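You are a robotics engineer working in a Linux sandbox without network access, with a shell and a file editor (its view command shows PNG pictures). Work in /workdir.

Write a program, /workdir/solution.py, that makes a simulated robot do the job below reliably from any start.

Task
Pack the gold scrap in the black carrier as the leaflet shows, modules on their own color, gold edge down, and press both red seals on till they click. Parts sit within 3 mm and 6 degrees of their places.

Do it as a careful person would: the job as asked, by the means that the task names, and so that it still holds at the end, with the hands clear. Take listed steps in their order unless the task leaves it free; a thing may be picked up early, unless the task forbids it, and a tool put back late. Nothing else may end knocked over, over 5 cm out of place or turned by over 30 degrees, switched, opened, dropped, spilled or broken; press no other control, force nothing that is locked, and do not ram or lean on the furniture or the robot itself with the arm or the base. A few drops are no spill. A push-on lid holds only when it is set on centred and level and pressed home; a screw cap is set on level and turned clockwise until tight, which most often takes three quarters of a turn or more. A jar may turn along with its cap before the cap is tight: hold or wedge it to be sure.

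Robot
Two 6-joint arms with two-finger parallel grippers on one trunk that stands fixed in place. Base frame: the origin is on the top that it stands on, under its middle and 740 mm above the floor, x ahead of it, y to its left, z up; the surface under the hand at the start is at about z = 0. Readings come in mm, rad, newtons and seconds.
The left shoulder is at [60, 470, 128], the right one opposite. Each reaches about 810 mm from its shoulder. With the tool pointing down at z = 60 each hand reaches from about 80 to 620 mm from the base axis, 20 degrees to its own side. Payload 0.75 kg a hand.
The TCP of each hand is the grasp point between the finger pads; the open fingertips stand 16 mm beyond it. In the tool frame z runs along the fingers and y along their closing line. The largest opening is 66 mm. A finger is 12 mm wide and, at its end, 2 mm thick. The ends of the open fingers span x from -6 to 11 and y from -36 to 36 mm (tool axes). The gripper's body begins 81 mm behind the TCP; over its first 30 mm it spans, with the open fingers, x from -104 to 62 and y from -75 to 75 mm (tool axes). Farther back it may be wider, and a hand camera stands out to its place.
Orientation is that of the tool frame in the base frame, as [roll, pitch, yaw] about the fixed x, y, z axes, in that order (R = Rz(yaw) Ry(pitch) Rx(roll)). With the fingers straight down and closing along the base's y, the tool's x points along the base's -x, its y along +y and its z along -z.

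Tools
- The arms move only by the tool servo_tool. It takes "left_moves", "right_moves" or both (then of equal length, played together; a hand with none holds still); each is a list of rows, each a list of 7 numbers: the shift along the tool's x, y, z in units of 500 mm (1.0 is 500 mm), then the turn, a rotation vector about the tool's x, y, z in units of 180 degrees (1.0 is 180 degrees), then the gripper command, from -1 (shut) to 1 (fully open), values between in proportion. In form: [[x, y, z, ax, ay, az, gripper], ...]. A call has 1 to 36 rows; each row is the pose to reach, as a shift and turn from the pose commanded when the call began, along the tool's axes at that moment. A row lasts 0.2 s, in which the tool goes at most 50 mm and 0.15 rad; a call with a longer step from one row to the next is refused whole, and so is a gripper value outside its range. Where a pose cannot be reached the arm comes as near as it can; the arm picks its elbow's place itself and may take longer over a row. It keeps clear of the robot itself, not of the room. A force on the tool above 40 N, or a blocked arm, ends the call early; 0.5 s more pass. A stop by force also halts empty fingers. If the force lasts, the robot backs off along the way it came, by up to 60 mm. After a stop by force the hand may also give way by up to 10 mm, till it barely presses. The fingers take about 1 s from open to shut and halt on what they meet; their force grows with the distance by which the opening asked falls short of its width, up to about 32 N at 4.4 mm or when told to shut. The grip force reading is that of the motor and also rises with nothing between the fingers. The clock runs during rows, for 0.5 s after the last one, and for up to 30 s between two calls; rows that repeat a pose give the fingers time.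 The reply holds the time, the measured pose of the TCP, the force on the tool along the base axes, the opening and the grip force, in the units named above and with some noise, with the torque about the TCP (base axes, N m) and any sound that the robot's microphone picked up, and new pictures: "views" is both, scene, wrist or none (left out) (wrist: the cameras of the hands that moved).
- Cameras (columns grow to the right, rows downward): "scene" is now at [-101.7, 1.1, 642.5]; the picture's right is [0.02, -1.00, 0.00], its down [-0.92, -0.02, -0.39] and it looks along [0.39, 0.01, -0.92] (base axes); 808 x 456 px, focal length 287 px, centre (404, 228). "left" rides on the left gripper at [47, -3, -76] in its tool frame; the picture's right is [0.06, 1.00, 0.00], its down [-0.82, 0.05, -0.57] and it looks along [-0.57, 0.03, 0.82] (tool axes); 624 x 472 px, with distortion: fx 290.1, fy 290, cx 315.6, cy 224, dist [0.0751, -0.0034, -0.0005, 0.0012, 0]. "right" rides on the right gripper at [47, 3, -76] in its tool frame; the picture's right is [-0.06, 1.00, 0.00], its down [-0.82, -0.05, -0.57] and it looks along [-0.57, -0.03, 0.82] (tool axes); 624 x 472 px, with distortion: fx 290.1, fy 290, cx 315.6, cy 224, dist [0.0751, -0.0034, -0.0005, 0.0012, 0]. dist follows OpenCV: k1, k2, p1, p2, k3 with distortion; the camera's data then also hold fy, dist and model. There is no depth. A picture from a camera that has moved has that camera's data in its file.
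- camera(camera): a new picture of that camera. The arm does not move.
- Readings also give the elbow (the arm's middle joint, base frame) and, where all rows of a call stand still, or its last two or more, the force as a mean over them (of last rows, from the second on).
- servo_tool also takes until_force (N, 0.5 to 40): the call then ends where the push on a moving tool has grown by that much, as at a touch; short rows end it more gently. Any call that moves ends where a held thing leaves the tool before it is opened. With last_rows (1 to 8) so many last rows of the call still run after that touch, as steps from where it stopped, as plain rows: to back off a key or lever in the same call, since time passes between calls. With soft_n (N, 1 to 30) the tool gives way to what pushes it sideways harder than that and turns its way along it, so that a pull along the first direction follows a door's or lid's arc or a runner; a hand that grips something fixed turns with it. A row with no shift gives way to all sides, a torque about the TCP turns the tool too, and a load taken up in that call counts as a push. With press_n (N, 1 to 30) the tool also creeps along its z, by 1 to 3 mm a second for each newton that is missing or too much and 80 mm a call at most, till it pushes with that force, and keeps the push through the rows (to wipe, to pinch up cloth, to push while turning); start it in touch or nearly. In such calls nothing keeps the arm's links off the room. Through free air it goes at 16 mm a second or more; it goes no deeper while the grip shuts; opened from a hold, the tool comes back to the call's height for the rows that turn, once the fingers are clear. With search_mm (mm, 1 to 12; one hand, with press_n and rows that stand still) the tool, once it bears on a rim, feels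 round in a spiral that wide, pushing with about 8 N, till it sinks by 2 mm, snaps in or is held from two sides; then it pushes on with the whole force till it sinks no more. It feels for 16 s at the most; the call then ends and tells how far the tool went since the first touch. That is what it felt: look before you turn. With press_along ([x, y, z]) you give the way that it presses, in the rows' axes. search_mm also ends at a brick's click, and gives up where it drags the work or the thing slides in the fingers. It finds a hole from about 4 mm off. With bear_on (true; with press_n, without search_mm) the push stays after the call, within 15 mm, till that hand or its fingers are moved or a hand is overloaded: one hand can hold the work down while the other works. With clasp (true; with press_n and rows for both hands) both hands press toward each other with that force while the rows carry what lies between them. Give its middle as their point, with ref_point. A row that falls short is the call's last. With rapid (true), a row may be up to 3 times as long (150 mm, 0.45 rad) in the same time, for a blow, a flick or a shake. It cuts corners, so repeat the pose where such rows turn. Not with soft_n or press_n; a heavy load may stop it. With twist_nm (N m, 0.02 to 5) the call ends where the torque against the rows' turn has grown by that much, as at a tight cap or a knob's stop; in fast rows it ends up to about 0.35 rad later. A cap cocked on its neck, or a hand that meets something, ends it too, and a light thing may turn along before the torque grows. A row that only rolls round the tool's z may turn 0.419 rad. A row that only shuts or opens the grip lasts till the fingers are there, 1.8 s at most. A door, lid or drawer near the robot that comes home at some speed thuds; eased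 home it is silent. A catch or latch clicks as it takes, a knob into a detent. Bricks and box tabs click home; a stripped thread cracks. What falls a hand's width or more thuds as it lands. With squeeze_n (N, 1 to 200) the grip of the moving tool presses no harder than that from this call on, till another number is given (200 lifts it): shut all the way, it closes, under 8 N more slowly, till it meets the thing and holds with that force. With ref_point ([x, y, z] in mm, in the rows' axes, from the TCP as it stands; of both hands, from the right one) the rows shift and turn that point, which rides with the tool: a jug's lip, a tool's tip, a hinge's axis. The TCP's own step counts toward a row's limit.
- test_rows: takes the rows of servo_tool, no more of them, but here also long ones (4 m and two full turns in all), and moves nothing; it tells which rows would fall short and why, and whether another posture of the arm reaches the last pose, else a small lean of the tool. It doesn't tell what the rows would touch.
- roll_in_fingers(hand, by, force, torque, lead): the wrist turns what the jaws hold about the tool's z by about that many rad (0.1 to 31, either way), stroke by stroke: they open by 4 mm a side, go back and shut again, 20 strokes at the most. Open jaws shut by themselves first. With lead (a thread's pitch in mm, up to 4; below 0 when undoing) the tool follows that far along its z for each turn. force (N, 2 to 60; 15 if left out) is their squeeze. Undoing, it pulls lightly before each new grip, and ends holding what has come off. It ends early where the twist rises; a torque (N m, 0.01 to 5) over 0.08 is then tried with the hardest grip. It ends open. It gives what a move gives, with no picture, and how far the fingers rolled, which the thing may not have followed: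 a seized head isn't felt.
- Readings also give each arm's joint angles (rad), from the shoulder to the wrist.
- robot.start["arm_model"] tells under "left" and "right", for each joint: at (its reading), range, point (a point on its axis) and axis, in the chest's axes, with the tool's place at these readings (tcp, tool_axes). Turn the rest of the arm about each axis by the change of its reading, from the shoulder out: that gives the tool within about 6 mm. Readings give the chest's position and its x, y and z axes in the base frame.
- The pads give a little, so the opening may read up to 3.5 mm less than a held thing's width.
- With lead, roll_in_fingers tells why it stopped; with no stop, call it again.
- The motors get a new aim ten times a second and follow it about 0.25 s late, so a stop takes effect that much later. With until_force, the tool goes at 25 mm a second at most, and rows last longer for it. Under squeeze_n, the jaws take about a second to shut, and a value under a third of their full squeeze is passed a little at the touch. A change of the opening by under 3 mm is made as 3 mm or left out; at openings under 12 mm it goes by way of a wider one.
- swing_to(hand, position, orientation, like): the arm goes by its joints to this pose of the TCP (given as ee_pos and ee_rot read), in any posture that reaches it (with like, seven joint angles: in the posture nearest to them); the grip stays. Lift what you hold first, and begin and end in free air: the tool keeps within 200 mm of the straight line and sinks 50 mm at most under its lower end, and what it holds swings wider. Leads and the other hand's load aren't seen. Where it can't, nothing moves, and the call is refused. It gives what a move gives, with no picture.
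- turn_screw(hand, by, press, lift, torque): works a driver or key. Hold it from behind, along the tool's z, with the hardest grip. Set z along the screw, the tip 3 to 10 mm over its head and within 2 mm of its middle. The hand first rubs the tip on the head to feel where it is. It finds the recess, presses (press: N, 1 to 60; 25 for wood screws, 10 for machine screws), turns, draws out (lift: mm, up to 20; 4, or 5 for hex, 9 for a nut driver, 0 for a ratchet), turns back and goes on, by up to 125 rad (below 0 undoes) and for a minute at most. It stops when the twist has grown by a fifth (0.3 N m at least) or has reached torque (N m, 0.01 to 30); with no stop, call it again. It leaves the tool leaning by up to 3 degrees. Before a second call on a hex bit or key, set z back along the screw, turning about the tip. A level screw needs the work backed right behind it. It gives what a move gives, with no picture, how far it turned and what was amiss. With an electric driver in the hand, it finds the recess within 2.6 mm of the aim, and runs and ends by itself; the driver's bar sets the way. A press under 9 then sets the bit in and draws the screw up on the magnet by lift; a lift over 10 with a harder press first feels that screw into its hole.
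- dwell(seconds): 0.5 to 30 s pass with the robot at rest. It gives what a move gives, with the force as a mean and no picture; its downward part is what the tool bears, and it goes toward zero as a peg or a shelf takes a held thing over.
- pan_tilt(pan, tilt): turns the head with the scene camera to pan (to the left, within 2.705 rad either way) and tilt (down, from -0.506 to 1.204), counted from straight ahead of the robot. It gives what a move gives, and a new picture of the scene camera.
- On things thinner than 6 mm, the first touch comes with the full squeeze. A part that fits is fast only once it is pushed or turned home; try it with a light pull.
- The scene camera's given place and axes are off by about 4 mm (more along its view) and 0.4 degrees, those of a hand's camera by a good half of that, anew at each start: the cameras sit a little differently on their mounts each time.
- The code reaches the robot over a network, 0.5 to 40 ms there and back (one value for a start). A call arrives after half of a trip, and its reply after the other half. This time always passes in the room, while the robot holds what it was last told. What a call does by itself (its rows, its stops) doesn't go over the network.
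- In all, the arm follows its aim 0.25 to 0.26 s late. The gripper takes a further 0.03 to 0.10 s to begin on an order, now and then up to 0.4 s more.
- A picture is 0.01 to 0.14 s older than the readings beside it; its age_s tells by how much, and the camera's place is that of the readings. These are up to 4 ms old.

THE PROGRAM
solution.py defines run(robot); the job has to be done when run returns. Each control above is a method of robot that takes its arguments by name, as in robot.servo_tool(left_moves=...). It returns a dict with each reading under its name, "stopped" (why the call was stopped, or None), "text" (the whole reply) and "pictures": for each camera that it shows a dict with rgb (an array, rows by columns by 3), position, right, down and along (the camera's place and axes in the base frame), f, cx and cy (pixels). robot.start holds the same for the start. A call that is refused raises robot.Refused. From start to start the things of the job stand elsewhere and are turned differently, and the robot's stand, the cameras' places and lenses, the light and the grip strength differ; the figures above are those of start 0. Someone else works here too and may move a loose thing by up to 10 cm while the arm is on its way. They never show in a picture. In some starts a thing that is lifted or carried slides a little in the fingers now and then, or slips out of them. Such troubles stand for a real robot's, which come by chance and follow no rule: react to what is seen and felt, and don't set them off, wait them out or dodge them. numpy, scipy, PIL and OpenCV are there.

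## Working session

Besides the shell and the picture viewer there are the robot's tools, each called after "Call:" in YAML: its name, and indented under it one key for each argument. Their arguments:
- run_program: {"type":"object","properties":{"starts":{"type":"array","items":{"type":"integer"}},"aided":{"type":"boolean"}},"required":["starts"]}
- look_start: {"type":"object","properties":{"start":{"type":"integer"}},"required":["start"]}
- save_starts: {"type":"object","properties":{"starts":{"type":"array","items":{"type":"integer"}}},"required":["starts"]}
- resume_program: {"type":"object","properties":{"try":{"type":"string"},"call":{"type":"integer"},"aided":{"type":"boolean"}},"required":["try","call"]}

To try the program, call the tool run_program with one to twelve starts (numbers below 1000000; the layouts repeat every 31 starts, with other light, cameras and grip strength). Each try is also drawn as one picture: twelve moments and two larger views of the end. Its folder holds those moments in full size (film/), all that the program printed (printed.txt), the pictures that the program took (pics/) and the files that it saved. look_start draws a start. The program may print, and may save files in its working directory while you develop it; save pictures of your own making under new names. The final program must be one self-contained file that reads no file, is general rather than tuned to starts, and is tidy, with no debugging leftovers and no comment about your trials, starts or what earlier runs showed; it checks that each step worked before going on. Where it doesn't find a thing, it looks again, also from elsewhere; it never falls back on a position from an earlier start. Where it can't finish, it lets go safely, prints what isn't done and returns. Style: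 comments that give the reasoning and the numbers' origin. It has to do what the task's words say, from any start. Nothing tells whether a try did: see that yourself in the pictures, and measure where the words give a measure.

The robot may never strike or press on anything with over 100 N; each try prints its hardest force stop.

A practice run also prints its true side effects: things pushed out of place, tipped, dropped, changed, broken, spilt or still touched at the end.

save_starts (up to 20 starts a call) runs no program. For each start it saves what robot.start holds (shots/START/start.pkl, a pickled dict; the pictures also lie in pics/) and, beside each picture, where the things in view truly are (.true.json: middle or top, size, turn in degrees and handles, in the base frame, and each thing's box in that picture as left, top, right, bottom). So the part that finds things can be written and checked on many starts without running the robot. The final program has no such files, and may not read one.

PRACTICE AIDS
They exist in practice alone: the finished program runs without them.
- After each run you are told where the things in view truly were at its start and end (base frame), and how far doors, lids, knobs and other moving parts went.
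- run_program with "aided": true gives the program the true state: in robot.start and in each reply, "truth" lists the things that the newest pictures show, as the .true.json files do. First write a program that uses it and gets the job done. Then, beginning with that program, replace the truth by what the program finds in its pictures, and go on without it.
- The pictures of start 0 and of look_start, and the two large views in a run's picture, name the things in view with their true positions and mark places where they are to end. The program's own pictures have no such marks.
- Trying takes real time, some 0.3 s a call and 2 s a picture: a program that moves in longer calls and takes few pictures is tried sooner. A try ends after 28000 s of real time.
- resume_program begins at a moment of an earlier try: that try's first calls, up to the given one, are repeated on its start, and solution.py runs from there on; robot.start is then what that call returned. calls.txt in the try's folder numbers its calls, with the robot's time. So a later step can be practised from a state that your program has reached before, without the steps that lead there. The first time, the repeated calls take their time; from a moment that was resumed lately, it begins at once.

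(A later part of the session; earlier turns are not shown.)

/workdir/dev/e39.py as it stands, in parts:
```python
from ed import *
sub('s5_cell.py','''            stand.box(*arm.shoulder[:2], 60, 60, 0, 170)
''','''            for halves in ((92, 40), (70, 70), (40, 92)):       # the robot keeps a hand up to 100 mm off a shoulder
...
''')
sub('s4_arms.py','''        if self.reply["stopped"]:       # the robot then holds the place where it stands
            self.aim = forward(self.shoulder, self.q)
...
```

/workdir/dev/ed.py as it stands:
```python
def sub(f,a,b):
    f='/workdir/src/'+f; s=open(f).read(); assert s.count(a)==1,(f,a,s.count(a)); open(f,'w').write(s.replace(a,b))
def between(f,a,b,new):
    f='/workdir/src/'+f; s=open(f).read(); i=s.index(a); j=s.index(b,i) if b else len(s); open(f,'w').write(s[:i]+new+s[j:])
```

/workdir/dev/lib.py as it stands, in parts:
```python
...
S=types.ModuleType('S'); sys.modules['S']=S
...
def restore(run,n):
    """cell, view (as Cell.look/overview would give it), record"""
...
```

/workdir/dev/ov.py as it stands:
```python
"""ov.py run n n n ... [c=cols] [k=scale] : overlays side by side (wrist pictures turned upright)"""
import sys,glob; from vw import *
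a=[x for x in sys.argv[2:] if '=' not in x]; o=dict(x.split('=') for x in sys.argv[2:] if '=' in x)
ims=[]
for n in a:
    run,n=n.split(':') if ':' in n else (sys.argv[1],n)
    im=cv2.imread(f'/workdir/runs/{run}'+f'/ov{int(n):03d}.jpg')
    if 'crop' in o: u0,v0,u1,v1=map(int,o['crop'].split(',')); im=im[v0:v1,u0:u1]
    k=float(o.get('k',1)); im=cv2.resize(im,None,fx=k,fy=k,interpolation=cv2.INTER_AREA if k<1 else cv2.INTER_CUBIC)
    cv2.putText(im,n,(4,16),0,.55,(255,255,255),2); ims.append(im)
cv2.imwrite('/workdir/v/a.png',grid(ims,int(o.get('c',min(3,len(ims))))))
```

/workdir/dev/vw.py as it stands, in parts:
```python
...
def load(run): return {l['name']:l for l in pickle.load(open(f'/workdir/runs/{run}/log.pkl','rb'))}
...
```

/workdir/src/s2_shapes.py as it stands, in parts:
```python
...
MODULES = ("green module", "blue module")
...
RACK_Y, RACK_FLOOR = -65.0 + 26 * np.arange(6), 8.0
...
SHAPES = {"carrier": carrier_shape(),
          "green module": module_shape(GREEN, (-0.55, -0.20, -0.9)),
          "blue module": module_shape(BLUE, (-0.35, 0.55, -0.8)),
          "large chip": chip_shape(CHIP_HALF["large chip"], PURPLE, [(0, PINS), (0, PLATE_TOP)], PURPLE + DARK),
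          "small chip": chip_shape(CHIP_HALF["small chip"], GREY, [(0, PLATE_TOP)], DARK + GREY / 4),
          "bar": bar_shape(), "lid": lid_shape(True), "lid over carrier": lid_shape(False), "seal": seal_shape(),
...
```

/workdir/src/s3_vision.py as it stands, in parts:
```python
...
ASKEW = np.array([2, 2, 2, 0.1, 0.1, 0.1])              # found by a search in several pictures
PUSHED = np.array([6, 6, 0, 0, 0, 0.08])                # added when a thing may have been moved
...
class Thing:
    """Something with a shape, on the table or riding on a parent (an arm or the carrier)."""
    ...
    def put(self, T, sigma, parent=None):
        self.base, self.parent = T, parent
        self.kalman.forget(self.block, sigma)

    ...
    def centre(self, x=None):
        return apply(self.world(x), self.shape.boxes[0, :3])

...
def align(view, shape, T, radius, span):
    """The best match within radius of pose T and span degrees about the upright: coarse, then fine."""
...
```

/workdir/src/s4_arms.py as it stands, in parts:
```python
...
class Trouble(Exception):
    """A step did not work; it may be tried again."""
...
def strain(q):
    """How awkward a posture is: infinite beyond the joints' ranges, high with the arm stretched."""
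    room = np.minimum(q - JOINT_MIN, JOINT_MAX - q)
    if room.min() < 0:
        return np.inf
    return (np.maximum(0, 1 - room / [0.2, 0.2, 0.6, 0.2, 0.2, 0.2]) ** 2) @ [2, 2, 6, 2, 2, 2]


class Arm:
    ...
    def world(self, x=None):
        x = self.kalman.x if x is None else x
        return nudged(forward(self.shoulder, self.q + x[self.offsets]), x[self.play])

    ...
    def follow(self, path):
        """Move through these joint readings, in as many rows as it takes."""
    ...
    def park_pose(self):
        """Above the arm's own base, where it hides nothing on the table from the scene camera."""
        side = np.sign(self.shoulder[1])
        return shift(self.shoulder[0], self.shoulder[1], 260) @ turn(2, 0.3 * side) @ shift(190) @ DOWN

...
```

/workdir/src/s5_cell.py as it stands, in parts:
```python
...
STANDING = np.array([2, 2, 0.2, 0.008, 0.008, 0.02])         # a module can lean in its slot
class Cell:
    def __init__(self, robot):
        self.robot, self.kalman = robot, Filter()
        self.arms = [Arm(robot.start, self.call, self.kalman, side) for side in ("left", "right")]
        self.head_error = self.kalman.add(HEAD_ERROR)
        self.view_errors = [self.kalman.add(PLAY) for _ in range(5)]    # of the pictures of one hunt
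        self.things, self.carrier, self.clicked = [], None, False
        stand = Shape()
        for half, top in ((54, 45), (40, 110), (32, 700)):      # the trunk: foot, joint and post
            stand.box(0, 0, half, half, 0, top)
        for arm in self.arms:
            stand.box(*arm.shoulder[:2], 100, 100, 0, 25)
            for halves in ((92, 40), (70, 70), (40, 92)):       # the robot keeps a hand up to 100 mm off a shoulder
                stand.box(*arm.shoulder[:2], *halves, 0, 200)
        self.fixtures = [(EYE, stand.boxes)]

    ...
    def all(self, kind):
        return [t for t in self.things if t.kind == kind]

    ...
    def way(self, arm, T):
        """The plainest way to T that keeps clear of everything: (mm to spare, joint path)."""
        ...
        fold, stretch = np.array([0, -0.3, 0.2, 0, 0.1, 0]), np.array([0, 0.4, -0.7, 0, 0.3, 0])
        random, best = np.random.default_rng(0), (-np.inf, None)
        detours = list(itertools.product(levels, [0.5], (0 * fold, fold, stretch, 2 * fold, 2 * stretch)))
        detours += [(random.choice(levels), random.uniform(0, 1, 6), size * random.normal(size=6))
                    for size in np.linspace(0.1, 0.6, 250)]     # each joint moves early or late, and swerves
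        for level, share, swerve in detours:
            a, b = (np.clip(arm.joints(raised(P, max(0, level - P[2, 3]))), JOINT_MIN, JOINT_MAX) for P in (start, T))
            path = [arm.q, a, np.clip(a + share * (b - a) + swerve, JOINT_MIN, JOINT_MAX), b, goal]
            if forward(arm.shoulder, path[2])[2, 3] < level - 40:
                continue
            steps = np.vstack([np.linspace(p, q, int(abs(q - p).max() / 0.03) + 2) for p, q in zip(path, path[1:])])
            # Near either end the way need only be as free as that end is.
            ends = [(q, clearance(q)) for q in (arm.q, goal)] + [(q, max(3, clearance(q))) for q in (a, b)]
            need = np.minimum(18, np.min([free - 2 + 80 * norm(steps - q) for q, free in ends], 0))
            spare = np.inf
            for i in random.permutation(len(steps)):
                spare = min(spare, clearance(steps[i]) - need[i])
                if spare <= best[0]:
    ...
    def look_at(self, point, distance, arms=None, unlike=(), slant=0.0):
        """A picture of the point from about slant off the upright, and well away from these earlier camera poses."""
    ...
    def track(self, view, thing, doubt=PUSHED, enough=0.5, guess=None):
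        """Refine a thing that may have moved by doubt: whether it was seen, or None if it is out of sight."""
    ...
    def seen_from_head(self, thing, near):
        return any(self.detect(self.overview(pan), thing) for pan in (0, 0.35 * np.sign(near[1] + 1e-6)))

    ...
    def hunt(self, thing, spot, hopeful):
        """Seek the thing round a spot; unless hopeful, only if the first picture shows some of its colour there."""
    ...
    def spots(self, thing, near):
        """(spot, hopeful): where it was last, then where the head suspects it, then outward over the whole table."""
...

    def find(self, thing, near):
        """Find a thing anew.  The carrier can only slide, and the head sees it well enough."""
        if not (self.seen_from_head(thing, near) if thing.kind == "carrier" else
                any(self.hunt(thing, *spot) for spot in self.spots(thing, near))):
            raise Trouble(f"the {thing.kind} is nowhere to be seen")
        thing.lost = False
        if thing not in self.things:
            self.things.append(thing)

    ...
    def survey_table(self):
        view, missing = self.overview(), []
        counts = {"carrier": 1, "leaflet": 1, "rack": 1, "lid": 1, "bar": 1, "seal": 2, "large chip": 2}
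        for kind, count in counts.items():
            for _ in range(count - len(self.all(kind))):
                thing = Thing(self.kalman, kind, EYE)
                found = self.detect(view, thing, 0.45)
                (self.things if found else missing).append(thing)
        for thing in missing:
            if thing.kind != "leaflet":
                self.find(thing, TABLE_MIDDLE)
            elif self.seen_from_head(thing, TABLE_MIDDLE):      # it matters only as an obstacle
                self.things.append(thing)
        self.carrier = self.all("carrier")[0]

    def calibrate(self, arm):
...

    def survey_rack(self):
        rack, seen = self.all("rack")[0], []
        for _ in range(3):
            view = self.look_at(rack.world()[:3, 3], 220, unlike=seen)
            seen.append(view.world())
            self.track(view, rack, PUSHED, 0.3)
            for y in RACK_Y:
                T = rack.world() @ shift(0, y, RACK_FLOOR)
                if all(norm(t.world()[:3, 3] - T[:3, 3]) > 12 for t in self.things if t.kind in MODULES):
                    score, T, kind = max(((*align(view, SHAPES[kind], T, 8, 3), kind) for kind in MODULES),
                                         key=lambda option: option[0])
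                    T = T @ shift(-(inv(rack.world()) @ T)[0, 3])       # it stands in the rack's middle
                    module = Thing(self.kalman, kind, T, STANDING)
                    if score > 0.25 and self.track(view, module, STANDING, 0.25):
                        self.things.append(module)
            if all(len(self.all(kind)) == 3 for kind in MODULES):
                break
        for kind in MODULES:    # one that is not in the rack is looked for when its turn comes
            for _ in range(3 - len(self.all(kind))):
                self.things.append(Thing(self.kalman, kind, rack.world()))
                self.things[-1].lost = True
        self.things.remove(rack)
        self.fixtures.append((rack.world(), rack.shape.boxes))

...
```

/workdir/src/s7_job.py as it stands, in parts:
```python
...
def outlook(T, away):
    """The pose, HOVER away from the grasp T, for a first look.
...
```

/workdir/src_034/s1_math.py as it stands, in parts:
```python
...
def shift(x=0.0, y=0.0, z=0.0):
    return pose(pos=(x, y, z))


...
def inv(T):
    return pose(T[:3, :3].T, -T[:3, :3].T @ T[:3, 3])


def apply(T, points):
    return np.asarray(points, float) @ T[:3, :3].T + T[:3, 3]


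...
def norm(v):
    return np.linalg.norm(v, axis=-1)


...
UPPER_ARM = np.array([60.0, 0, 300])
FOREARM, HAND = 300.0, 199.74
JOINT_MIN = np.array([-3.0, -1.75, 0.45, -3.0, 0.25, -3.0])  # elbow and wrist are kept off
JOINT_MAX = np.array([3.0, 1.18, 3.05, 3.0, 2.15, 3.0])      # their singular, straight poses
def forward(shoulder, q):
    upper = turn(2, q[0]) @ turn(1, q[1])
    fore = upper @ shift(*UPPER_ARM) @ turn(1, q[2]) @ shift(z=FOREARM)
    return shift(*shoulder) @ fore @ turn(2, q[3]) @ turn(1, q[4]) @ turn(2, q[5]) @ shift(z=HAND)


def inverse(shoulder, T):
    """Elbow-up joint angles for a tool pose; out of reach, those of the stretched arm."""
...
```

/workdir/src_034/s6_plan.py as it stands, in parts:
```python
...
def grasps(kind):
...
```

```bash
cd /workdir && grep -B8 -A3 'out of reach' runs/037_start146/log.txt | cut -c1-220 | head -30; echo; grep -E 'DROP|TROUBLE|FOUND|NOTYET|GAVE|!!|approach r miss|take|look' runs/037_start164/log.txt | sed -n '35,110p' | cut -c1-190
```

```text
1581.6 #715 release left
1583.6 #717   grip l 32 -> 31.7 F 0.1
1586.4 #719   grip l 66 -> 65.7 F 0.0
1586.4 #720   look 217 left
1586.4 #720    ok   seal1 33/36e3.0s0.5 33/36e3.0s0.4 [341.  -17.3   0. ] yaw 22.4 tilt 0.0  ERR [ 0.   3.7 -0.7] true yaw -83.0 tilt 0
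1586.4 #720   plan direct 161 0.5
1586.4 #720 take right seal1 G([-0. -0.  8.] z [ 0.16  0.07 -0.98] x [-0.91 -0.38 -0.17]) [-0.  0.  1.]
1586.4 #720 park left
1604.3 #722    !! servo_tool None ["left hand out of reach, approached as far as the arm can: row 12 (row 12: the arm can't take that pose from this posture; short by 18.0 mm and 0.07 rad)"]
1604.3 #722 TROUBLE the left arm was stopped: left hand out of reach, approached as far as the arm can: row 12 (row 12: the arm can't take that pose from this posture; short by 18.0 mm and 0.07 rad)
1604.3 #722 regroup
1604.3 #722 PACK seal1 [152.    0.   13.2] yaw 0.0 tilt 0.0
1604.3 #722   plan direct 161 0.5

 259.2 #84   look 25 left
 259.2 #84    FOUND green module2 v3 2.2/0.61 2.2/0.60 2.3/0.61 2.2/0.61 2.2/0.61 [325.   42.1  18.3] yaw 0.2 tilt 24.0 ERR [ 0.7 -0.2 -1. ] true yaw 86.0 tilt 24
 259.2 #84 take left green module2 G([32.  0. 19.] z [-0.  0. -1.] x [ 1. -0. -0.]) [0.02 0.37 0.93]
 276.3 #87   look 26 left
 289.1 #94    !! servo_tool stopped in row 6 (left hand): the held thing left the tool; the commanded pose is now the measured one ['heard: thud']
 289.1 #94 TROUBLE the left arm was stopped: stopped in row 6 (left hand): the held thing left the tool; the commanded pose is now the measured one
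 289.1 #94 TROUBLE the green module has slipped out
 290.4 #96   look 27 left
 296.7 #99   look 28 left
 304.4 #102   look 29 left
 304.4 #102    FOUND green module2 v3 5.3/0.74 5.4/0.75 5.3/0.74 5.3/0.74 5.4/0.71 [253.3  77.7   9.6] yaw 162.2 tilt 89.9 ERR [ 0.8 -1.  -0.3] true yaw -49.0 tilt 90
 304.4 #102 take left green module2 G([55. -3. 15.] z [ 0. -1. -0.] x [-1. -0. -0.]) [-0. -0.  1.]
 333.2 #106   look 30 left
 346.4 #114   look 31 left
 384.7 #117   look 32 left
 384.7 #117 take right green module2 G([-32.   0.  21.] z [ 0.34  0.   -0.94] x [-0.94  0.   -0.34]) [-0.34 -0.62  0.7 ]
 390.4 #120   look 33 right
 394.7 #122   approach r miss [-1.13 -3.11  0.57 -1.62 -2.03  4.92] lead [ -0. -12.  -8.  -0.  -0.  -0.] q2 2.34
 397.4 #123   approach r miss [ 0.71  0.51 -0.65 -5.02  1.17 -4.82] lead [ -2.  -0. -18.  -6.  -1.  10.] q2 2.33
 431.9 #135   look 34 left
 431.9 #136   look 35 right
 435.3 #137   approach r miss [  9.69   1.86   1.77   7.29 -12.78 -20.27] lead [ -2.  -3. -14. -13.  -5.  15.] q2 1.02
 435.3 #138   look 36 left
 435.3 #139   look 37 right
 439.1 #140   approach r miss [ 1.07  1.16 -5.37 -1.26 -1.7  -0.45] lead [ 10. -20.   6.  -2. -15.   9.] q2 1.06
 441.9 #141   approach r miss [-2.4   0.34 -3.88 -2.01  4.34  4.06] lead [ 11. -27.   7.  -0. -10.   6.] q2 1.07
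 444.6 #142   approach r miss [ 0.79  1.45  5.5   8.86 -2.32  1.3 ] lead [  9. -29.   3.  -2.  -6.   6.] q2 1.05
 447.3 #143   approach r miss [-0.8  -0.82  0.18  2.39  0.21 -0.16] lead [  9. -26.   7.  -2.  -7.   7.] q2 1.07
 450.1 #144   approach r miss [ 0.2   2.47  4.52  5.1   1.88 -0.76] lead [  9. -24.   3.  -2.  -5.   6.] q2 1.04
 452.8 #145   approach r miss [ 0.59 -0.76 -3.08 -4.37  1.61  2.91] lead [  9. -25.  11.  -4. -10.   8.] q2 1.07
 455.5 #146   approach r miss [-0.7   0.72  0.13  0.53  3.33 -2.46] lead [ 10. -26.   9.  -4.  -8.  10.] q2 1.06
 455.5 #147   look 38 left
 455.5 #148   look 39 right
 458.6 #150   look 40 left
 458.6 #151   look 41 right
 461.6 #153   look 42 left
 461.6 #154   look 43 right
 468.2 #159   look 44 left
 468.2 #160   look 45 right
 468.2 #160 take right green module1 G([32.  0. 19.] z [-0.  0. -1.] x [ 1. -0. -0.]) [0. 0. 1.]
 516.4 #168   look 46 right
 520.6 #170   approach r miss [ -0.54   1.84   4.8    7.45 -22.98   0.86] lead [ 10. -28.  11.  -6. -10.   9.] q2 2.28
 523.4 #171   approach r miss [-0.74  0.71  2.17 -1.96 -6.75  0.44] lead [ 1. -8.  3. -3. -2. -0.] q2 2.29
 561.1 #180   look 47 left
 561.1 #181   look 48 right
 565.3 #182   approach r miss [  5.8   -3.01 -12.79 -21.77  10.42   1.24] lead [-3. -2.  2.  1. -4. -6.] q2 0.99
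 565.3 #183   look 49 left
 565.3 #184   look 50 right
 569.4 #185   approach r miss [ -0.13  -0.3   -8.   -18.51   4.21  -2.67] lead [  9. -22.  10.  -0.  -7.   8.] q2 1.00
 572.1 #186   approach r miss [-0.24 -1.52 -6.07 -9.66  3.89 -4.1 ] lead [  9. -34.  17.   1. -13.   6.] q2 1.02
 574.8 #187   approach r miss [-0.96  0.1   1.07 -2.11 -0.55  2.77] lead [  9. -38.  13.   1. -10.   3.] q2 1.01
 577.5 #188   approach r miss [ 0.02 -0.6  -2.2  -1.29 -2.5   2.17] lead [  8. -38.  14.   2. -12.   4.] q2 1.03
 580.3 #189   approach r miss [-0.09  0.48  2.38  6.96  3.09  2.1 ] lead [  8. -38.  11.   3.  -9.   4.] q2 1.02
 583.0 #190   approach r miss [ 0.92 -0.21  0.5   1.71  1.34 -0.03] lead [  9. -36.  10.   1.  -9.   6.] q2 1.02
 583.0 #191   look 51 left
 583.0 #192   look 52 right
 586.2 #194   look 53 left
 586.2 #195   look 54 right
 589.3 #197   look 55 left
 589.3 #198   look 56 right
 595.9 #203   look 57 left
 595.9 #204   look 58 right
 595.9 #204 take right green module0 G([-32.   0.  19.] z [ 0.  0. -1.] x [-1.  0. -0.]) [0. 0. 1.]
 627.1 #208    !! servo_tool None ["right hand out of reach, approached as far as the arm can: row 18 (row 18: the arm can't take that pose from this posture; short by 5.0 mm and 0.017 rad)"
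 627.1 #208 TROUBLE the right arm was stopped: right hand out of reach, approached as far as the arm can: row 18 (row 18: the arm can't take that pose from this posture; short by 5.0 mm and 
 627.1 #208 take right green module0 G([32.  0. 20.] z [ 0.17 -0.   -0.98] x [ 0.98 -0.    0.17]) [0. 0. 1.]
 638.1 #212   look 59 right
 642.3 #214   approach r miss [ 10.16   7.59   7.59  15.11 -22.93   7.55] lead [ -0. -12.  -8.  -0.  -0.  -0.] q2 2.42
 645.0 #215   approach r miss [  3.31   0.51   5.17   6.91 -11.82  -5.33] lead [-11. -18.  12. -11.  -1.   3.] q2 2.45
 647.7 #216   approach r miss [ 1.92  1.49  0.56  2.42 -4.68  3.14] lead [ -9. -12.  18. -14.  -6.   4.] q2 2.46
 650.4 #217   approach r miss [ 1.23 -2.46 -0.26  2.27 -2.51 -1.85] lead [-11. -13.  21. -15.  -3.   5.] q2 2.47
 653.2 #218   approach r miss [ 0.48 -0.35  1.53  0.38 -0.79 -1.37] lead [ -5. -14.  21. -17.  -1.  11.] q2 2.46
 671.3 #222    !! servo_tool None ['heard: thud']
 673.0 #224 DROP green module0 carry 14 [404.8 -85.3 305.7] yaw -9.3 tilt 29.4 0.0
 673.0 #224 TROUBLE the right arm was stopped: dropped on purpose: left the tool
 673.0 #224 TROUBLE the green module has slipped out
```

```bash
cd /workdir/dev && cat > t45.py <<'EOF'
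from lib import *
def show(c,a,goal):
    sp,path=c.way(a,goal); print('spare',sp,'q',a.q); [print('   ',p) for p in path]
    sent=[]
    a.send=lambda aims:(sent.extend(aims),None)[1]
    a.follow(path+path[-1:]*2)
    return [S.inverse(a.shoulder,T) for T in sent],sent
c,v,d=restore('037_start146',217)
a=c.arms[0]
qs,Ts=show(c,a,a.park_pose())
for i,(q,T) in enumerate(zip(qs,Ts)):
    if i%3==0 or 26<i<32: print(i+1,q,T[:3,3].round(0))
c,v,d=restore('037_start164',58)
a=c.arms[1]
t=[t for t in c.things if t.kind=='green module'][0]
g=[g for g in S.grasps(t.kind) if S.norm(S.apply(g.T,S.TIP)-[-32,0,19])<0.6 and g.T[0,0]<-0.99][0]
qs,Ts=show(c,a,S.outlook(t.world()@g.T,S.UP))
for i,(q,T) in enumerate(zip(qs,Ts)):
    if i%4==0 or i%18==17: print(i+1,q,T[:3,3].round(0))
EOF
python3 t45.py; grep -E '^(72[0-3]) ' ../runs/037_start146/calls.txt;  grep -E '^(20[3-9]) ' ../runs/037_start164/calls.txt; python3 -c "
import pickle
s=pickle.load(open('/workdir/shots/0/start.pkl','rb'))
print(s['arm_model']['right']['range'])"
```

```text
spare -5.787079379860884 q [-0.76  0.79  1.03 -0.83  1.38 -1.42]
    [-0.76  0.74  0.94 -0.82  1.48 -1.52]
    [ 1.11 -0.81  1.   -1.05  1.31 -1.23]
    [ 0.32 -0.56  1.98 -0.07  1.71 -0.02]
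1 [-0.76  0.74  0.94 -0.83  1.48 -1.52] [356. -14. 143.]
4 [-0.59  0.59  0.94 -0.85  1.47 -1.49] [427.  44. 222.]
7 [-0.42  0.45  0.95 -0.87  1.45 -1.46] [478. 116. 300.]
10 [-0.25  0.31  0.95 -0.89  1.44 -1.44] [504. 197. 375.]
13 [-0.08  0.17  0.96 -0.91  1.42 -1.41] [506. 277. 446.]
16 [ 0.09  0.03  0.96 -0.93  1.4  -1.39] [484. 348. 510.]
19 [ 0.26 -0.11  0.97 -0.95  1.39 -1.36] [443. 405. 568.]
22 [ 0.43 -0.25  0.97 -0.97  1.37 -1.33] [390. 442. 616.]
25 [ 0.6  -0.4   0.98 -0.99  1.36 -1.31] [331. 456. 655.]
28 [ 0.77 -0.54  0.98 -1.01  1.34 -1.28] [275. 447. 684.]
29 [ 0.82 -0.58  0.98 -1.02  1.34 -1.27] [258. 440. 691.]
30 [-2.26 -0.54  0.98  2.13  1.76 -1.94] [242. 430. 697.]
31 [-2.21 -0.5   0.99  2.13  1.76 -1.93] [228. 418. 701.]
32 [-2.15 -0.45  0.99  2.12  1.75 -1.93] [216. 404. 704.]
34 [-2.04 -0.36  0.99  2.12  1.74 -1.92] [199. 372. 706.]
37 [-2.14 -0.52  1.12  2.15  1.93 -1.83] [220. 429. 666.]
40 [-2.24 -0.68  1.25  2.16  2.12 -1.74] [243. 473. 614.]
43 [ 0.8  -0.72  1.38 -0.67  1.47 -0.76] [264. 502. 553.]
46 [ 0.69 -0.69  1.5  -0.54  1.52 -0.6 ] [279. 518. 486.]
49 [ 0.59 -0.66  1.63 -0.42  1.57 -0.44] [284. 523. 419.]
52 [ 0.49 -0.62  1.76 -0.29  1.62 -0.28] [278. 522. 354.]
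55 [ 0.39 -0.59  1.89 -0.16  1.67 -0.12] [262. 518. 297.]
58 [ 0.32 -0.57  1.98 -0.08  1.71 -0.02] [246. 515. 263.]
spare -2.3553265592438066 q [1.16 0.67 0.95 0.02 1.51 1.23]
    [1.16 0.66 0.91 0.02 1.55 1.22]
    [ 1.63 -0.75  1.09 -0.32  1.18  1.42]
    [ 0.28 -0.45  2.35  0.03  1.25  0.3 ]
    [ 0.28 -0.42  2.41  0.03  1.16  0.3 ]
1 [1.17 0.63 0.92 0.02 1.55 1.23] [265.  24. 143.]
5 [ 1.27  0.33  0.96 -0.05  1.47  1.27] [224.  21. 291.]
9 [ 1.36  0.03  1.   -0.12  1.39  1.31] [177. -25. 432.]
13 [ 1.46 -0.26  1.03 -0.19  1.31  1.35] [ 136. -115.  554.]
17 [ 1.56 -0.56  1.07 -0.27  1.23  1.4 ] [ 112. -241.  645.]
18 [ 1.59 -0.63  1.08 -0.28  1.21  1.41] [ 109. -276.  662.]
21 [-1.57 -0.58  1.16  2.82  2.11  1.08] [ 115. -329.  667.]
25 [ 1.32 -0.71  1.4  -0.24  1.19  1.16] [ 159. -261.  569.]
29 [ 1.06 -0.65  1.64 -0.17  1.2   0.94] [ 223. -244.  454.]
33 [ 0.8  -0.6   1.88 -0.1   1.21  0.73] [ 274. -276.  335.]
36 [ 0.61 -0.56  2.06 -0.05  1.23  0.57] [ 288. -322.  250.]
37 [ 0.55 -0.54  2.12 -0.04  1.23  0.52] [ 287. -340.  224.]
41 [ 0.29 -0.48  2.36  0.03  1.24  0.3 ] [ 253. -406.  131.]
720 1586.5 s camera
721 1601.2 s servo_tool
722 1604.3 s servo_tool
723 1619.0 s servo_tool
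203 595.9 s camera
204 596.0 s camera
205 611.3 s servo_tool
206 613.5 s servo_tool
207 614.2 s swing_to
208 627.1 s servo_tool
209 632.0 s servo_tool
[[-3.05433, 3.05433], [-1.81514, 1.22173], [0.0, 0.0], [0.03491, 3.10669], [-3.05433, 3.05433], [-1.8326, 2.19911], [-3.05433, 3.05433]]
```

```bash
cd /workdir/dev && grep -E 'look|NOTYET|FOUND|DROP' ../runs/037_start156/log.txt | awk '$1>645 && $1<715' | cut -c1-150; grep -E 'FOUND green module0' ../runs/037_start156/log.txt | cut -c1-200; python3 ov.py 037_start156 81 82 83 84 c=2
```

```text
 651.9 #272 DROP green module0 lift 5 [ 238.6 -158.    68.9] yaw -1.1 tilt 0.6 0.0
 661.1 #277   look 90 right
 669.0 #280   look 91 right
 673.8 #282   look 92 right
 673.8 #282    NOTYET green module0 v3 0.3/0.44 0.4/0.46 0.4/0.45 0.5/0.46 [ 238.6 -158.    68.9] yaw -1.1 tilt 0.6 ERR [ 7.7  0.8 60.9] true yaw -90.
 692.1 #285   look 93 right
 692.1 #285    NOTYET green module0 v4 0.7/0.54 0.8/0.53 0.7/0.53 0.7/0.51 [ 238.6 -158.    68.9] yaw -1.1 tilt 0.6 ERR [ 7.7  0.8 60.9] true yaw -90.
 709.7 #288   look 94 right
 709.7 #288    NOTYET green module0 v5 0.1/0.49 0.3/0.51 0.4/0.52 0.4/0.52 [ 238.6 -158.    68.9] yaw -1.1 tilt 0.6 ERR [ 7.7  0.8 60.9] true yaw -90.
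3511.5 #1023    FOUND green module0 v3 1.4/0.62 0.8/0.50 0.1/0.00 0.7/0.51 0.5/0.27 [160.9 -51.7  99.6] yaw 108.8 tilt 43.4 ERR [-68.4  -5.2  87.5] true yaw -90.0 tilt 0
3539.6 #1031    FOUND green module0 v3 1.7/0.61 2.0/0.71 0.9/0.52 2.1/0.65 2.1/0.72 [ 234.6 -155.8    7.1] yaw 0.4 tilt 0.1 ERR [ 3.6  3.2 -0.9] true yaw -90.0 tilt 0
3604.4 #1045    FOUND green module0 v5 0.6/0.56 0.7/0.59 0.6/0.55 -0.5/0.49 0.8/0.60 [ 233.6 -144.    10.5] yaw 0.7 tilt 24.3 ERR [2.9 8.8 1.2] true yaw -90.0 tilt 0
3656.4 #1062    FOUND green module0 v3 0.4/0.46 1.0/0.57 1.0/0.57 0.0/0.43 -0.4/0.47 [ 234.6 -156.1    7.6] yaw -0.5 tilt 0.3 ERR [ 3.6  2.8 -0.4] true yaw -90.0 tilt 0
3872.1 #1179    FOUND green module0 v3 2.2/0.64 2.1/0.62 1.9/0.62 2.1/0.62 2.0/0.64 [440.9 -79.6  -0. ] yaw -90.5 tilt 0.0 ERR [ 3.9  2.4 -0. ] true yaw 180.0 tilt 0
```

```bash
cd /workdir/dev && python3 ov.py 037_start156 90 91 92 93 c=2
```

```text
(no output)
```

View /workdir/v/a.png

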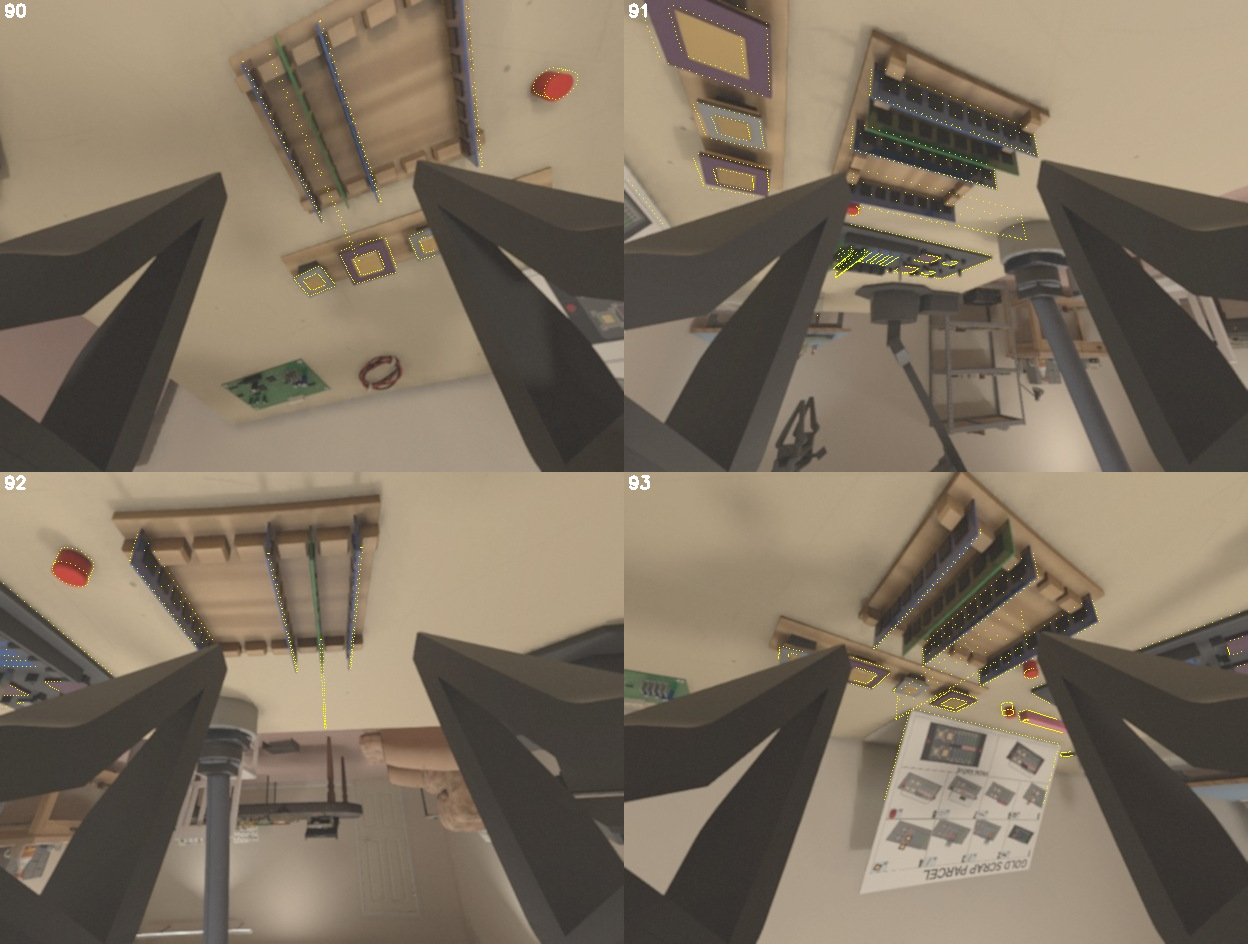

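```bash
cd /workdir/dev && cat > e40.py <<'EOF'
from ed import *
sub('s4_arms.py','''    room = np.minimum(q - JOINT_MIN, JOINT_MAX - q)
    if room.min() < 0:
''','''    room = np.minimum(q - JOINT_MIN, JOINT_MAX - q)
    outreach = UPPER_ARM[0] * np.cos(q[1]) + UPPER_ARM[2] * np.sin(q[1]) + FOREARM * np.sin(q[1] + q[2])
    if room.min() < 0 or outreach < 80:     # with the wrist right over the shoulder, the arm is singular
''')
sub('s5_cell.py','''            if forward(arm.shoulder, path[2])[2, 3] < level - 40:
''','''            if best[1] and (forward(arm.shoulder, path[2])[2, 3] < level - 40 or strain(path[2]) == np.inf):
''')
sub('s5_cell.py','''self.things, self.carrier, self.clicked = [], None, False''','''self.things, self.carrier, self.rack, self.clicked = [], None, None, False''')
between('s5_cell.py','    def find(self, thing, near):','        thing.lost = False','''    def racked(self, view):
        """(kind, rough pose) of each module that stands in the rack and is not accounted for."""
        for y in RACK_Y:
            T = self.rack.world() @ shift(0, y, RACK_FLOOR)
            if all(norm(t.world()[:3, 3] - T[:3, 3]) > 12 for t in self.things if t.kind in MODULES and not t.lost):
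                score, T, kind = max(((*align(view, SHAPES[kind], T, 8, 3), kind) for kind in MODULES),
                                     key=lambda option: option[0])
                if score > 0.25:        # between its neighbours, little but its rim shows
                    yield kind, T @ shift(-(inv(self.rack.world()) @ T)[0, 3])      # it stands in the rack's middle

    def seen_in_rack(self, thing, spot):
        """A module that slips out over the rack can drop back into a slot."""
        if thing.kind not in MODULES or norm((spot - self.rack.centre())[:2]) > 120:
            return False
        view, last = self.look_at(self.rack.centre(), 220), thing.world()
        for kind, T in self.racked(view):
            thing.put(T, STANDING)
            if kind == thing.kind and self.track(view, thing, STANDING, 0.25):
                return True
        thing.put(last, ASKEW)
        return False

    def find(self, thing, near):
        """Find a thing anew.  The carrier can only slide, and the head sees it well enough."""
        if not (self.seen_from_head(thing, near) if thing.kind == "carrier" else
                any(self.hunt(thing, spot, hopeful) or self.seen_in_rack(thing, spot)
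                    for spot, hopeful in self.spots(thing, near))):
            raise Trouble(f"the {thing.kind} is nowhere to be seen")
''')
between('s5_cell.py','    def survey_rack(self):','            if all(len(self.all(kind)) == 3','''    def survey_rack(self):
        rack, seen = self.rack, []
        for _ in range(3):
            view = self.look_at(rack.world()[:3, 3], 220, unlike=seen)
            seen.append(view.world())
            self.track(view, rack, PUSHED, 0.3)
            for kind, T in self.racked(view):
                module = Thing(self.kalman, kind, T, STANDING)
                if self.track(view, module, STANDING, 0.25):
                    self.things.append(module)
''')
sub('s5_cell.py','''        self.carrier = self.all("carrier")[0]
''','''        self.carrier, self.rack = self.all("carrier")[0], self.all("rack")[0]
''')
EOF
python3 e40.py; W=170 ./lg.sh 037_start156 300 480 | grep -v -E 'look|grip' | head -110
```

```text
300 approach l miss [0.52 -0.27 -0.02 0.31 2.7 1.06] lead [7 -5 0 -6 -5 8.] q2 2.10
300 ok carrier0 246/248e13.2s0.5 [167.3 170.3 0] yaw 171.1 ERR [2.3 1.3 0] ty 171.0 tilt 0
302 ok carrier0 182/182e9.1s0.2 [167.1 170.3 0] yaw 171.1 ERR [2.1 0.4 0] ty 171.0 tilt 0
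302 misfit [-0.8 -2.2 13.3] z [18.6 18.6 8.1 8.1] F [0.6, -4.5, 1.2] w 3.0 aim-q [1.3 4.2 -0.5]
304 ok carrier0 147/149e8.5s1.8 [167.2 173 0] yaw 171.7 ERR [2.2 1 0] ty 172.0 tilt 0
304 misfit [-0.7 -3.2 0.6] z [1.6 1.6 -0.4 -0.4] F [-4.4, 5.1, 15.2] w 3.1 aim-q [0.4 -1.5 -4.4]
304 release left
310 ok carrier0 338/357e16.7s0.3 [167.3 173.1 0] yaw 171.8 ERR [2.3 1.1 0] ty 172.0 tilt 0
310 verify greenM2 [-100 0 8.] yaw 90.0 [<<run_path>.View object at 0x7fd0c32dc4b0>]
310 ok greenM2 69/74e1.2s0.3 [266.2 159.2 8.1] yaw -98.3 tilt 0.5 ERR [2.1 1.1 0.1] ty -8.0 tilt 0
310 misfit [-0.1 0.3 0] z [-0.5 -0.5 0.5 0.5] 
310 PACK greenM1 [-80 0 8.] yaw 90.0
310 plan direct 120 2.6
310 take right greenM1 G([-44 0 21.] z [0.34 0 -0.94] x [-0.94 0 -0.34]) [0 0 1.]
316 ok greenM1 43/62e1.3s2.3 44/56e1.7s1.6 [238.1 -105.7 8] yaw -0.2 ERR [3.1 1.4 -0] ty -90.0 tilt 0
320 approach r miss [1.44 0.73 1.34 7.91 1.26 9.98] lead [-7 -9 0 -4 -11 -1.] q2 1.95
323 approach r miss [-0.26 0.52 -1.88 -0.81 -0.36 -2.44] lead [-2 -4 -2 -5 -1 13.] q2 1.96
327 insert right [-80 0 8.] yaw -90.0
327 park left
352 ok carrier0 293/298e14.9s2.1 [167.9 173.3 0] yaw 171.8 ERR [2.9 1.3 0] ty 172.0 tilt 0
352 ok carrier0 387/394e14.5s1.1 [168 173.6 0] yaw 171.8 ERR [3 1.6 0] ty 172.0 tilt 0
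352 ok greenM1 89/101e3.6s0.5 88/100e3.7s0.4 71/88e3.6s2.5 [248.6 165.7 67.9] yaw 81.5 tilt 3.9 nudge [-0.05 -0.09 -0.42 -0.03 -0.43 -0] ERR [3.4 0.7 -0.1] ty -8.0 tilt 4
356 approach r miss [-1.32 -1.86 -16.08 -30.68 6.92 -7.68] lead [-3 -7 -2 -4 0 9.] q2 1.02
356 ok carrier0 280/295e14.1s0.5 [168 173.6 0] yaw 171.8 ERR [3 1.6 0] ty 172.0 tilt 0
356 ok carrier0 183/194e7.7s0.6 [168 173.6 0] yaw 171.8 tilt 0.1 ERR [3 1.7 0] ty 172.0 tilt 0
356 ok greenM1 81/96e3.4s0.6 81/95e3.6s0.2 66/110e1.6s2.6 [248 167.4 23.2] yaw 81.4 tilt 2.0 nudge [-0.03 -0.1 -0.34 -0.04 -0.23 -0.01] ERR [3 0.9 -0.9] ty -9.0 tilt 2
360 approach r miss [-0.5 -1.61 -8.5 -14.52 7.49 2.5] lead [-6 -27 1 4 -6 -5.] q2 1.06
363 approach r miss [1.5 -0.92 -3.35 -5.59 6.51 -4.39] lead [-6 -34 0 2 -8 -2.] q2 1.06
366 approach r miss [-1.75 0.18 -2.33 -3.75 -2.06 2.19] lead [-3 -38 1 -1 -9 -2.] q2 1.06
368 approach r miss [1.17 0.08 -0.5 1.18 -2.54 -6.76] lead [-5 -39 0 1 -9 -3.] q2 1.06
371 approach r miss [-0.42 0.39 -0.98 0.49 0.2 0.36] lead [-5 -39 0 3 -7 -6.] q2 1.06
371 ok carrier0 299/301e15.7s0.8 [168 173.6 0] yaw 171.8 tilt 0.1 ERR [3 1.6 0] ty 172.0 tilt 0
371 ok carrier0 242/249e9.9s0.6 [168 173.6 0] yaw 171.8 tilt 0.1 ERR [3 1.6 0] ty 172.0 tilt 0
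371 ok greenM1 82/91e3.7s0.5 82/91e3.7s0.1 72/94e2.4s2.6 [248.7 167.7 33.9] yaw 81.9 tilt 4.1 nudge [-0.11 -0.11 -0.4 -0.02 -0.32 0] ERR [2.5 1.7 -0.1] ty -8.0 tilt 4
375 approach r miss [2.11 -0.88 -1.44 -3.71 3.51 -1.02] lead [-5 -40 -1 3 -6 -6.] q2 1.05
378 approach r miss [-1.35 1.22 0.2 -1.63 -3.04 1.44] lead [-3 -42 1 1 -8 -4.] q2 1.05
380 approach r miss [-1.31 -1.28 0.46 3.63 0 -0.1] lead [-5 -43 4 3 -9 -6.] q2 1.07
383 approach r miss [0.58 0.78 -1.4 -2.44 0.79 3.06] lead [-5 -39 -3 3 -5 -6.] q2 1.05
383 ok carrier0 299/302e15.8s0.4 [168 173.6 0] yaw 171.8 tilt 0.1 ERR [3 1.6 0] ty 172.0 tilt 0
383 ok carrier0 241/248e10.0s0.5 [168 173.6 0] yaw 171.8 tilt 0.1 ERR [3.1 1.6 0] ty 172.0 tilt 0
383 ok greenM1 81/91e3.6s0.3 81/91e3.6s0.2 73/94e2.3s2.6 [249.5 168.3 33.3] yaw 82.1 tilt 4.0 nudge [-0.14 -0.13 -0.38 -0.03 -0.35 0.01] ERR [3.3 1.2 -0.7] ty -8.0 tilt 4
387 approach r miss [0.52 -0.67 1.54 -2.76 -1.22 -0.48] lead [-5 -42 0 2 -7 -4.] q2 1.05
387 ok carrier0 295/304e15.6s0.5 [168 173.6 0] yaw 171.8 tilt 0.1 ERR [3.1 1.6 0] ty 172.0 tilt 0
387 ok carrier0 247/253e10.0s0.3 [168 173.6 0] yaw 171.8 tilt 0.1 ERR [3.1 1.7 0] ty 172.0 tilt 0
387 ok greenM1 81/91e3.0s0.2 81/91e3.0s0.1 73/94e2.8s2.6 [249.7 166.6 36.1] yaw 81.8 tilt 3.9 nudge [-0.16 -0.14 -0.39 -0.01 -0.33 0.01] ERR [3.5 1.6 -0.9] ty -8.0 tilt 4
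390 ok carrier0 287/306e14.8s0.2 [168 173.6 0] yaw 171.9 tilt 0.1 ERR [3 1.6 0] ty 172.0 tilt 0
390 ok carrier0 162/174e7.6s0.7 [168 173.7 0.1] yaw 171.9 tilt 0.1 ERR [3 1.7 0.1] ty 172.0 tilt 0
390 ok greenM1 86/100e4.3s0.5 87/100e4.3s0.4 70/105e2.4s2.6 [248.1 162.3 23.1] yaw 81.7 tilt 4.1 nudge [-0.09 -0.18 -0.39 -0.04 -0.32 0.02] ERR [3 1.2 -1] ty -8.0 tilt 4
390 misfit [0.9 -0.1 15.1] z [19.8 19.8 10.3 10.3] F [1.1, 3.6, -0.1] w 3.0 aim-q [-1 -2.4 -2.7]
393 ok carrier0 286/304e14.3s0.3 [168.1 173.6 0.1] yaw 171.9 tilt 0.1 ERR [3.1 1.6 0.1] ty 172.0 tilt 0
393 ok carrier0 169/183e7.3s0.6 [168.2 173.7 0.1] yaw 171.9 tilt 0.1 ERR [3.2 1.7 0.1] ty 172.0 tilt 0
393 ok greenM1 79/97e3.1s1.8 78/97e3.0s0.4 69/108e1.9s2.6 [248.7 165.8 22.6] yaw 81.9 tilt 2.2 nudge [-0.49 -0.17 -0.79 -0.01 -0.73 0.04] ERR [3.6 1.3 -0.4] ty -8.0 tilt 
393 misfit [1.4 3.5 14.6] z [17.2 17.2 12.1 12.1] F [-3.5, -5.7, 1.5] w 3.0 aim-q [-1.3 -1.5 -16.5]
396 TROUBLE the greenM does not go down into its place
396 regroup
396 PACK greenM1 [-80 0 8.] yaw 90.0
396 plan direct 1 1.4
396 insert right [-80 0 8.] yaw -90.0
398 ok carrier0 297/303e15.4s0.6 [168.1 173.7 0.1] yaw 171.9 tilt 0.1 ERR [3.1 1.7 0.1] ty 172.0 tilt 0
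398 ok carrier0 365/370e13.8s0.3 [168.1 173.7 0.1] yaw 171.9 tilt 0.1 ERR [3.1 1.7 0.1] ty 172.0 tilt 0
398 ok greenM1 82/95e3.4s1.0 83/96e3.4s0.5 68/86e3.5s2.6 [248.6 166.7 59.7] yaw 82.0 tilt 3.0 nudge [-0.67 -0.2 -0.94 -0.04 -1.05 0.05] ERR [3.5 0.9 -0.3] ty -8.0 tilt 3
402 approach r miss [-3.9 1.82 -10.48 -12.17 2.93 4.93] lead [0 -12 -8 0 0 -0.] q2 0.99
402 ok carrier0 284/296e14.0s1.1 [168.2 173.7 0.1] yaw 171.9 tilt 0.1 ERR [3.2 1.8 0.1] ty 172.0 tilt 0
402 ok carrier0 211/231e8.0s0.5 [168.1 173.8 0.1] yaw 171.9 tilt 0.1 ERR [3.2 1.8 0.1] ty 172.0 tilt 0
402 ok greenM1 85/91e3.7s0.3 [245.6 172 29.4] yaw 82.2 tilt 3.3 nudge [-0.7 -0.2 -0.88 -0.04 -1.03 0.05] ERR [3.5 1.1 -0.6] ty -8.0 tilt 3
406 approach r miss [-1.01 -0.81 -5.05 -16.07 3.68 -4.52] lead [-8 -32 -2 2 3 -3.] q2 1.03
409 approach r miss [2.05 -1.73 -2.18 -3.24 2.66 -1.39] lead [-9 -39 3 5 -5 -9.] q2 1.04
411 approach r miss [0.03 -1.31 -1.88 -7.04 4.99 3.39] lead [-6 -39 -1 3 -4 -6.] q2 1.03
414 approach r miss [-0.3 0.08 0.16 1.01 -2.41 0.8] lead [-5 -40 -1 1 -6 -3.] q2 1.04
414 ok carrier0 295/296e14.4s0.4 [168.2 173.7 0.1] yaw 171.9 tilt 0.1 ERR [3.2 1.8 0.1] ty 172.0 tilt 0
414 ok carrier0 237/245e10.0s0.5 [168.2 173.8 0.1] yaw 171.9 tilt 0.1 ERR [3.2 1.8 0.1] ty 172.0 tilt 0
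414 ok greenM1 81/89e3.8s0.5 80/89e3.7s0.1 72/93e2.2s2.5 [248.9 167.9 34.5] yaw 81.9 tilt 4.2 nudge [-0.68 -0.22 -0.83 -0.03 -1.11 0.06] ERR [3.8 1.8 -0.6] ty -8.0 tilt 4
418 approach r miss [-0.64 0.55 0.09 0.59 -1.17 1.29] lead [-6 -40 -2 2 -5 -4.] q2 1.03
418 ok carrier0 292/296e15.0s0.3 [168.2 173.8 0.1] yaw 171.9 tilt 0.1 ERR [3.2 1.8 0.1] ty 172.0 tilt 0
418 ok carrier0 242/249e10.1s0.3 [168.2 173.8 0.1] yaw 171.9 tilt 0.1 ERR [3.2 1.8 0.1] ty 172.0 tilt 0
418 ok greenM1 81/89e3.7s0.2 81/89e3.7s0.1 70/94e2.0s2.5 [248.7 168.5 34.8] yaw 81.9 tilt 4.1 nudge [-0.67 -0.23 -0.79 -0.03 -1.1 0.06] ERR [3.6 1.5 -0.3] ty -8.0 tilt 4
422 approach r miss [-0.69 -0.2 0.25 0.4 -0.32 -2.62] lead [-6 -40 -1 3 -5 -4.] q2 1.04
422 ok carrier0 292/296e13.9s0.3 [168.2 173.8 0.1] yaw 171.9 tilt 0.1 ERR [3.2 1.8 0.1] ty 172.0 tilt 0
422 ok carrier0 242/249e9.9s0.7 [168.2 173.8 0.1] yaw 171.9 tilt 0.1 ERR [3.2 1.8 0.1] ty 172.0 tilt 0
422 ok greenM1 81/89e3.8s0.4 81/89e3.8s0.1 71/93e1.9s2.5 [248.7 167.6 34.9] yaw 81.8 tilt 4.0 nudge [-0.78 -0.23 -0.81 -0.03 -1.13 0.06] ERR [3.5 1.5 -0.1] ty -8.0 tilt 4
425 ok carrier0 284/296e14.1s0.4 [168.1 173.8 0.1] yaw 171.8 tilt 0.1 ERR [3.1 1.8 0.1] ty 172.0 tilt 0
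425 ok carrier0 153/158e8.2s1.1 [168.2 173.9 0.1] yaw 171.9 tilt 0.1 ERR [3.2 1.9 0.1] ty 172.0 tilt 0
425 ok greenM1 87/98e3.8s0.9 87/98e3.8s0.2 76/110e2.3s2.6 [248.3 162 21] yaw 81.8 tilt 4.0 nudge [-0.8 -0.25 -0.53 -0.01 -0.88 0.06] ERR [3.1 2 -1.1] ty -8.0 tilt 4
425 misfit [0.8 -0.6 13] z [17.6 17.6 8.3 8.3] F [1.9, 5.2, -0.3] w 3.0 aim-q [-1.3 -1.9 -0.6]
428 ok carrier0 281/297e12.2s0.4 [168.1 173.7 0.1] yaw 171.8 tilt 0.1 ERR [3.1 1.7 0.1] ty 172.0 tilt 0
428 ok carrier0 166/171e7.5s0.7 [168.1 173.7 0.1] yaw 171.8 tilt 0.1 ERR [3.1 1.7 0.1] ty 172.0 tilt 0
428 ok greenM1 79/98e3.0s2.3 79/97e3.2s0.2 70/112e1.9s2.6 [248.4 165.2 22.3] yaw 82.0 tilt 2.3 nudge [-1.19 -0.26 -1.06 0 -1.49 0.07] ERR [3.4 1.6 -0.7] ty -8.0 tilt 3
428 misfit [1.1 2.9 14.3] z [17 17 11.5 11.5] F [-2.9, -5.0, 1.5] w 3.0 aim-q [-0.9 -0.6 -16.4]
430 TROUBLE the greenM does not go down into its place
430 regroup
430 PACK greenM1 [-80 0 8.] yaw 90.0
430 plan direct 1 6.6
430 insert right [-80 0 8.] yaw -90.0
433 ok carrier0 292/299e13.8s0.5 [168.1 173.7 0.1] yaw 171.8 tilt 0.1 ERR [3.1 1.7 0.1] ty 172.0 tilt 0
433 ok carrier0 373/380e13.7s0.5 [168.2 173.7 0.1] yaw 171.8 tilt 0.1 ERR [3.2 1.7 0.1] ty 172.0 tilt 0
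433 ok greenM1 81/95e3.2s1.2 83/95e3.4s0.5 67/87e3.3s2.5 [249.3 164.8 64.4] yaw 82.2 tilt 2.8 nudge [-1.36 -0.26 -1.29 -0.02 -1.89 0.07] ERR [3.3 2.1 -0.7] ty -8.0 tilt 3
437 approach r miss [-1.98 -0.05 -13.53 -24.47 9.19 -2.57] lead [0 -12 -8 0 0 -0.] q2 0.96
437 ok carrier0 275/291e13.5s0.3 [168.2 173.7 0.1] yaw 171.8 tilt 0.1 ERR [3.2 1.7 0.1] ty 172.0 tilt 0
437 ok carrier0 189/203e7.8s0.5 [168.2 173.7 0.1] yaw 171.8 tilt 0.1 ERR [3.2 1.7 0.1] ty 172.0 tilt 0
437 ok greenM1 79/95e3.3s0.2 80/95e3.5s0.1 62/107e1.6s2.6 [247.8 169.7 26] yaw 81.7 tilt 2.5 nudge [-1.32 -0.27 -1.3 -0.01 -1.87 0.07] ERR [3.7 2.1 -1] ty -8.0 tilt 3
441 approach r miss [-0.44 -0.45 -6.51 -9.45 1.31 0.87] lead [-3 -32 5 2 -10 -8.] q2 1.01
444 approach r miss [-1.63 -1.07 -2.98 -3.45 1.48 3.19] lead [-4 -38 4 3 -9 -8.] q2 1.02
446 approach r miss [-0.43 0.03 -2.25 1.14 -1.88 2.12] lead [-5 -37 -3 2 -5 -6.] q2 1.02
446 ok carrier0 289/294e13.3s0.5 [168.2 173.7 0.1] yaw 171.8 tilt 0.1 ERR [3.2 1.7 0.1] ty 172.0 tilt 0
446 ok carrier0 221/228e9.2s0.3 [168.2 173.7 0.1] yaw 171.8 tilt 0.1 ERR [3.2 1.8 0.1] ty 172.0 tilt 0
446 ok greenM1 88/91e4.1s0.5 [248.6 167.5 32.4] yaw 82.0 tilt 4.1 nudge [-1.26 -0.29 -1.22 -0.01 -1.87 0.08] ERR [3.5 1.4 -0.6] ty -8.0 tilt 4
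450 approach r miss [-0.01 0.11 -1.99 -0.98 0.3 3.06] lead [-5 -38 -6 2 -1 -6.] q2 1.01
450 ok carrier0 292/294e14.5s0.4 [168.2 173.7 0.1] yaw 171.8 tilt 0.1 ERR [3.2 1.8 0.1] ty 172.0 tilt 0
450 ok carrier0 218/225e9.2s0.7 [168.2 173.7 0.1] yaw 171.8 tilt 0.1 ERR [3.2 1.7 0.1] ty 172.0 tilt 0
450 ok greenM1 88/91e4.0s0.3 [249 167.6 32.6] yaw 82.0 tilt 3.9 nudge [-1.29 -0.3 -1.21 -0.01 -1.9 0.08] ERR [3.9 1.5 -0.4] ty -8.0 tilt 4
```

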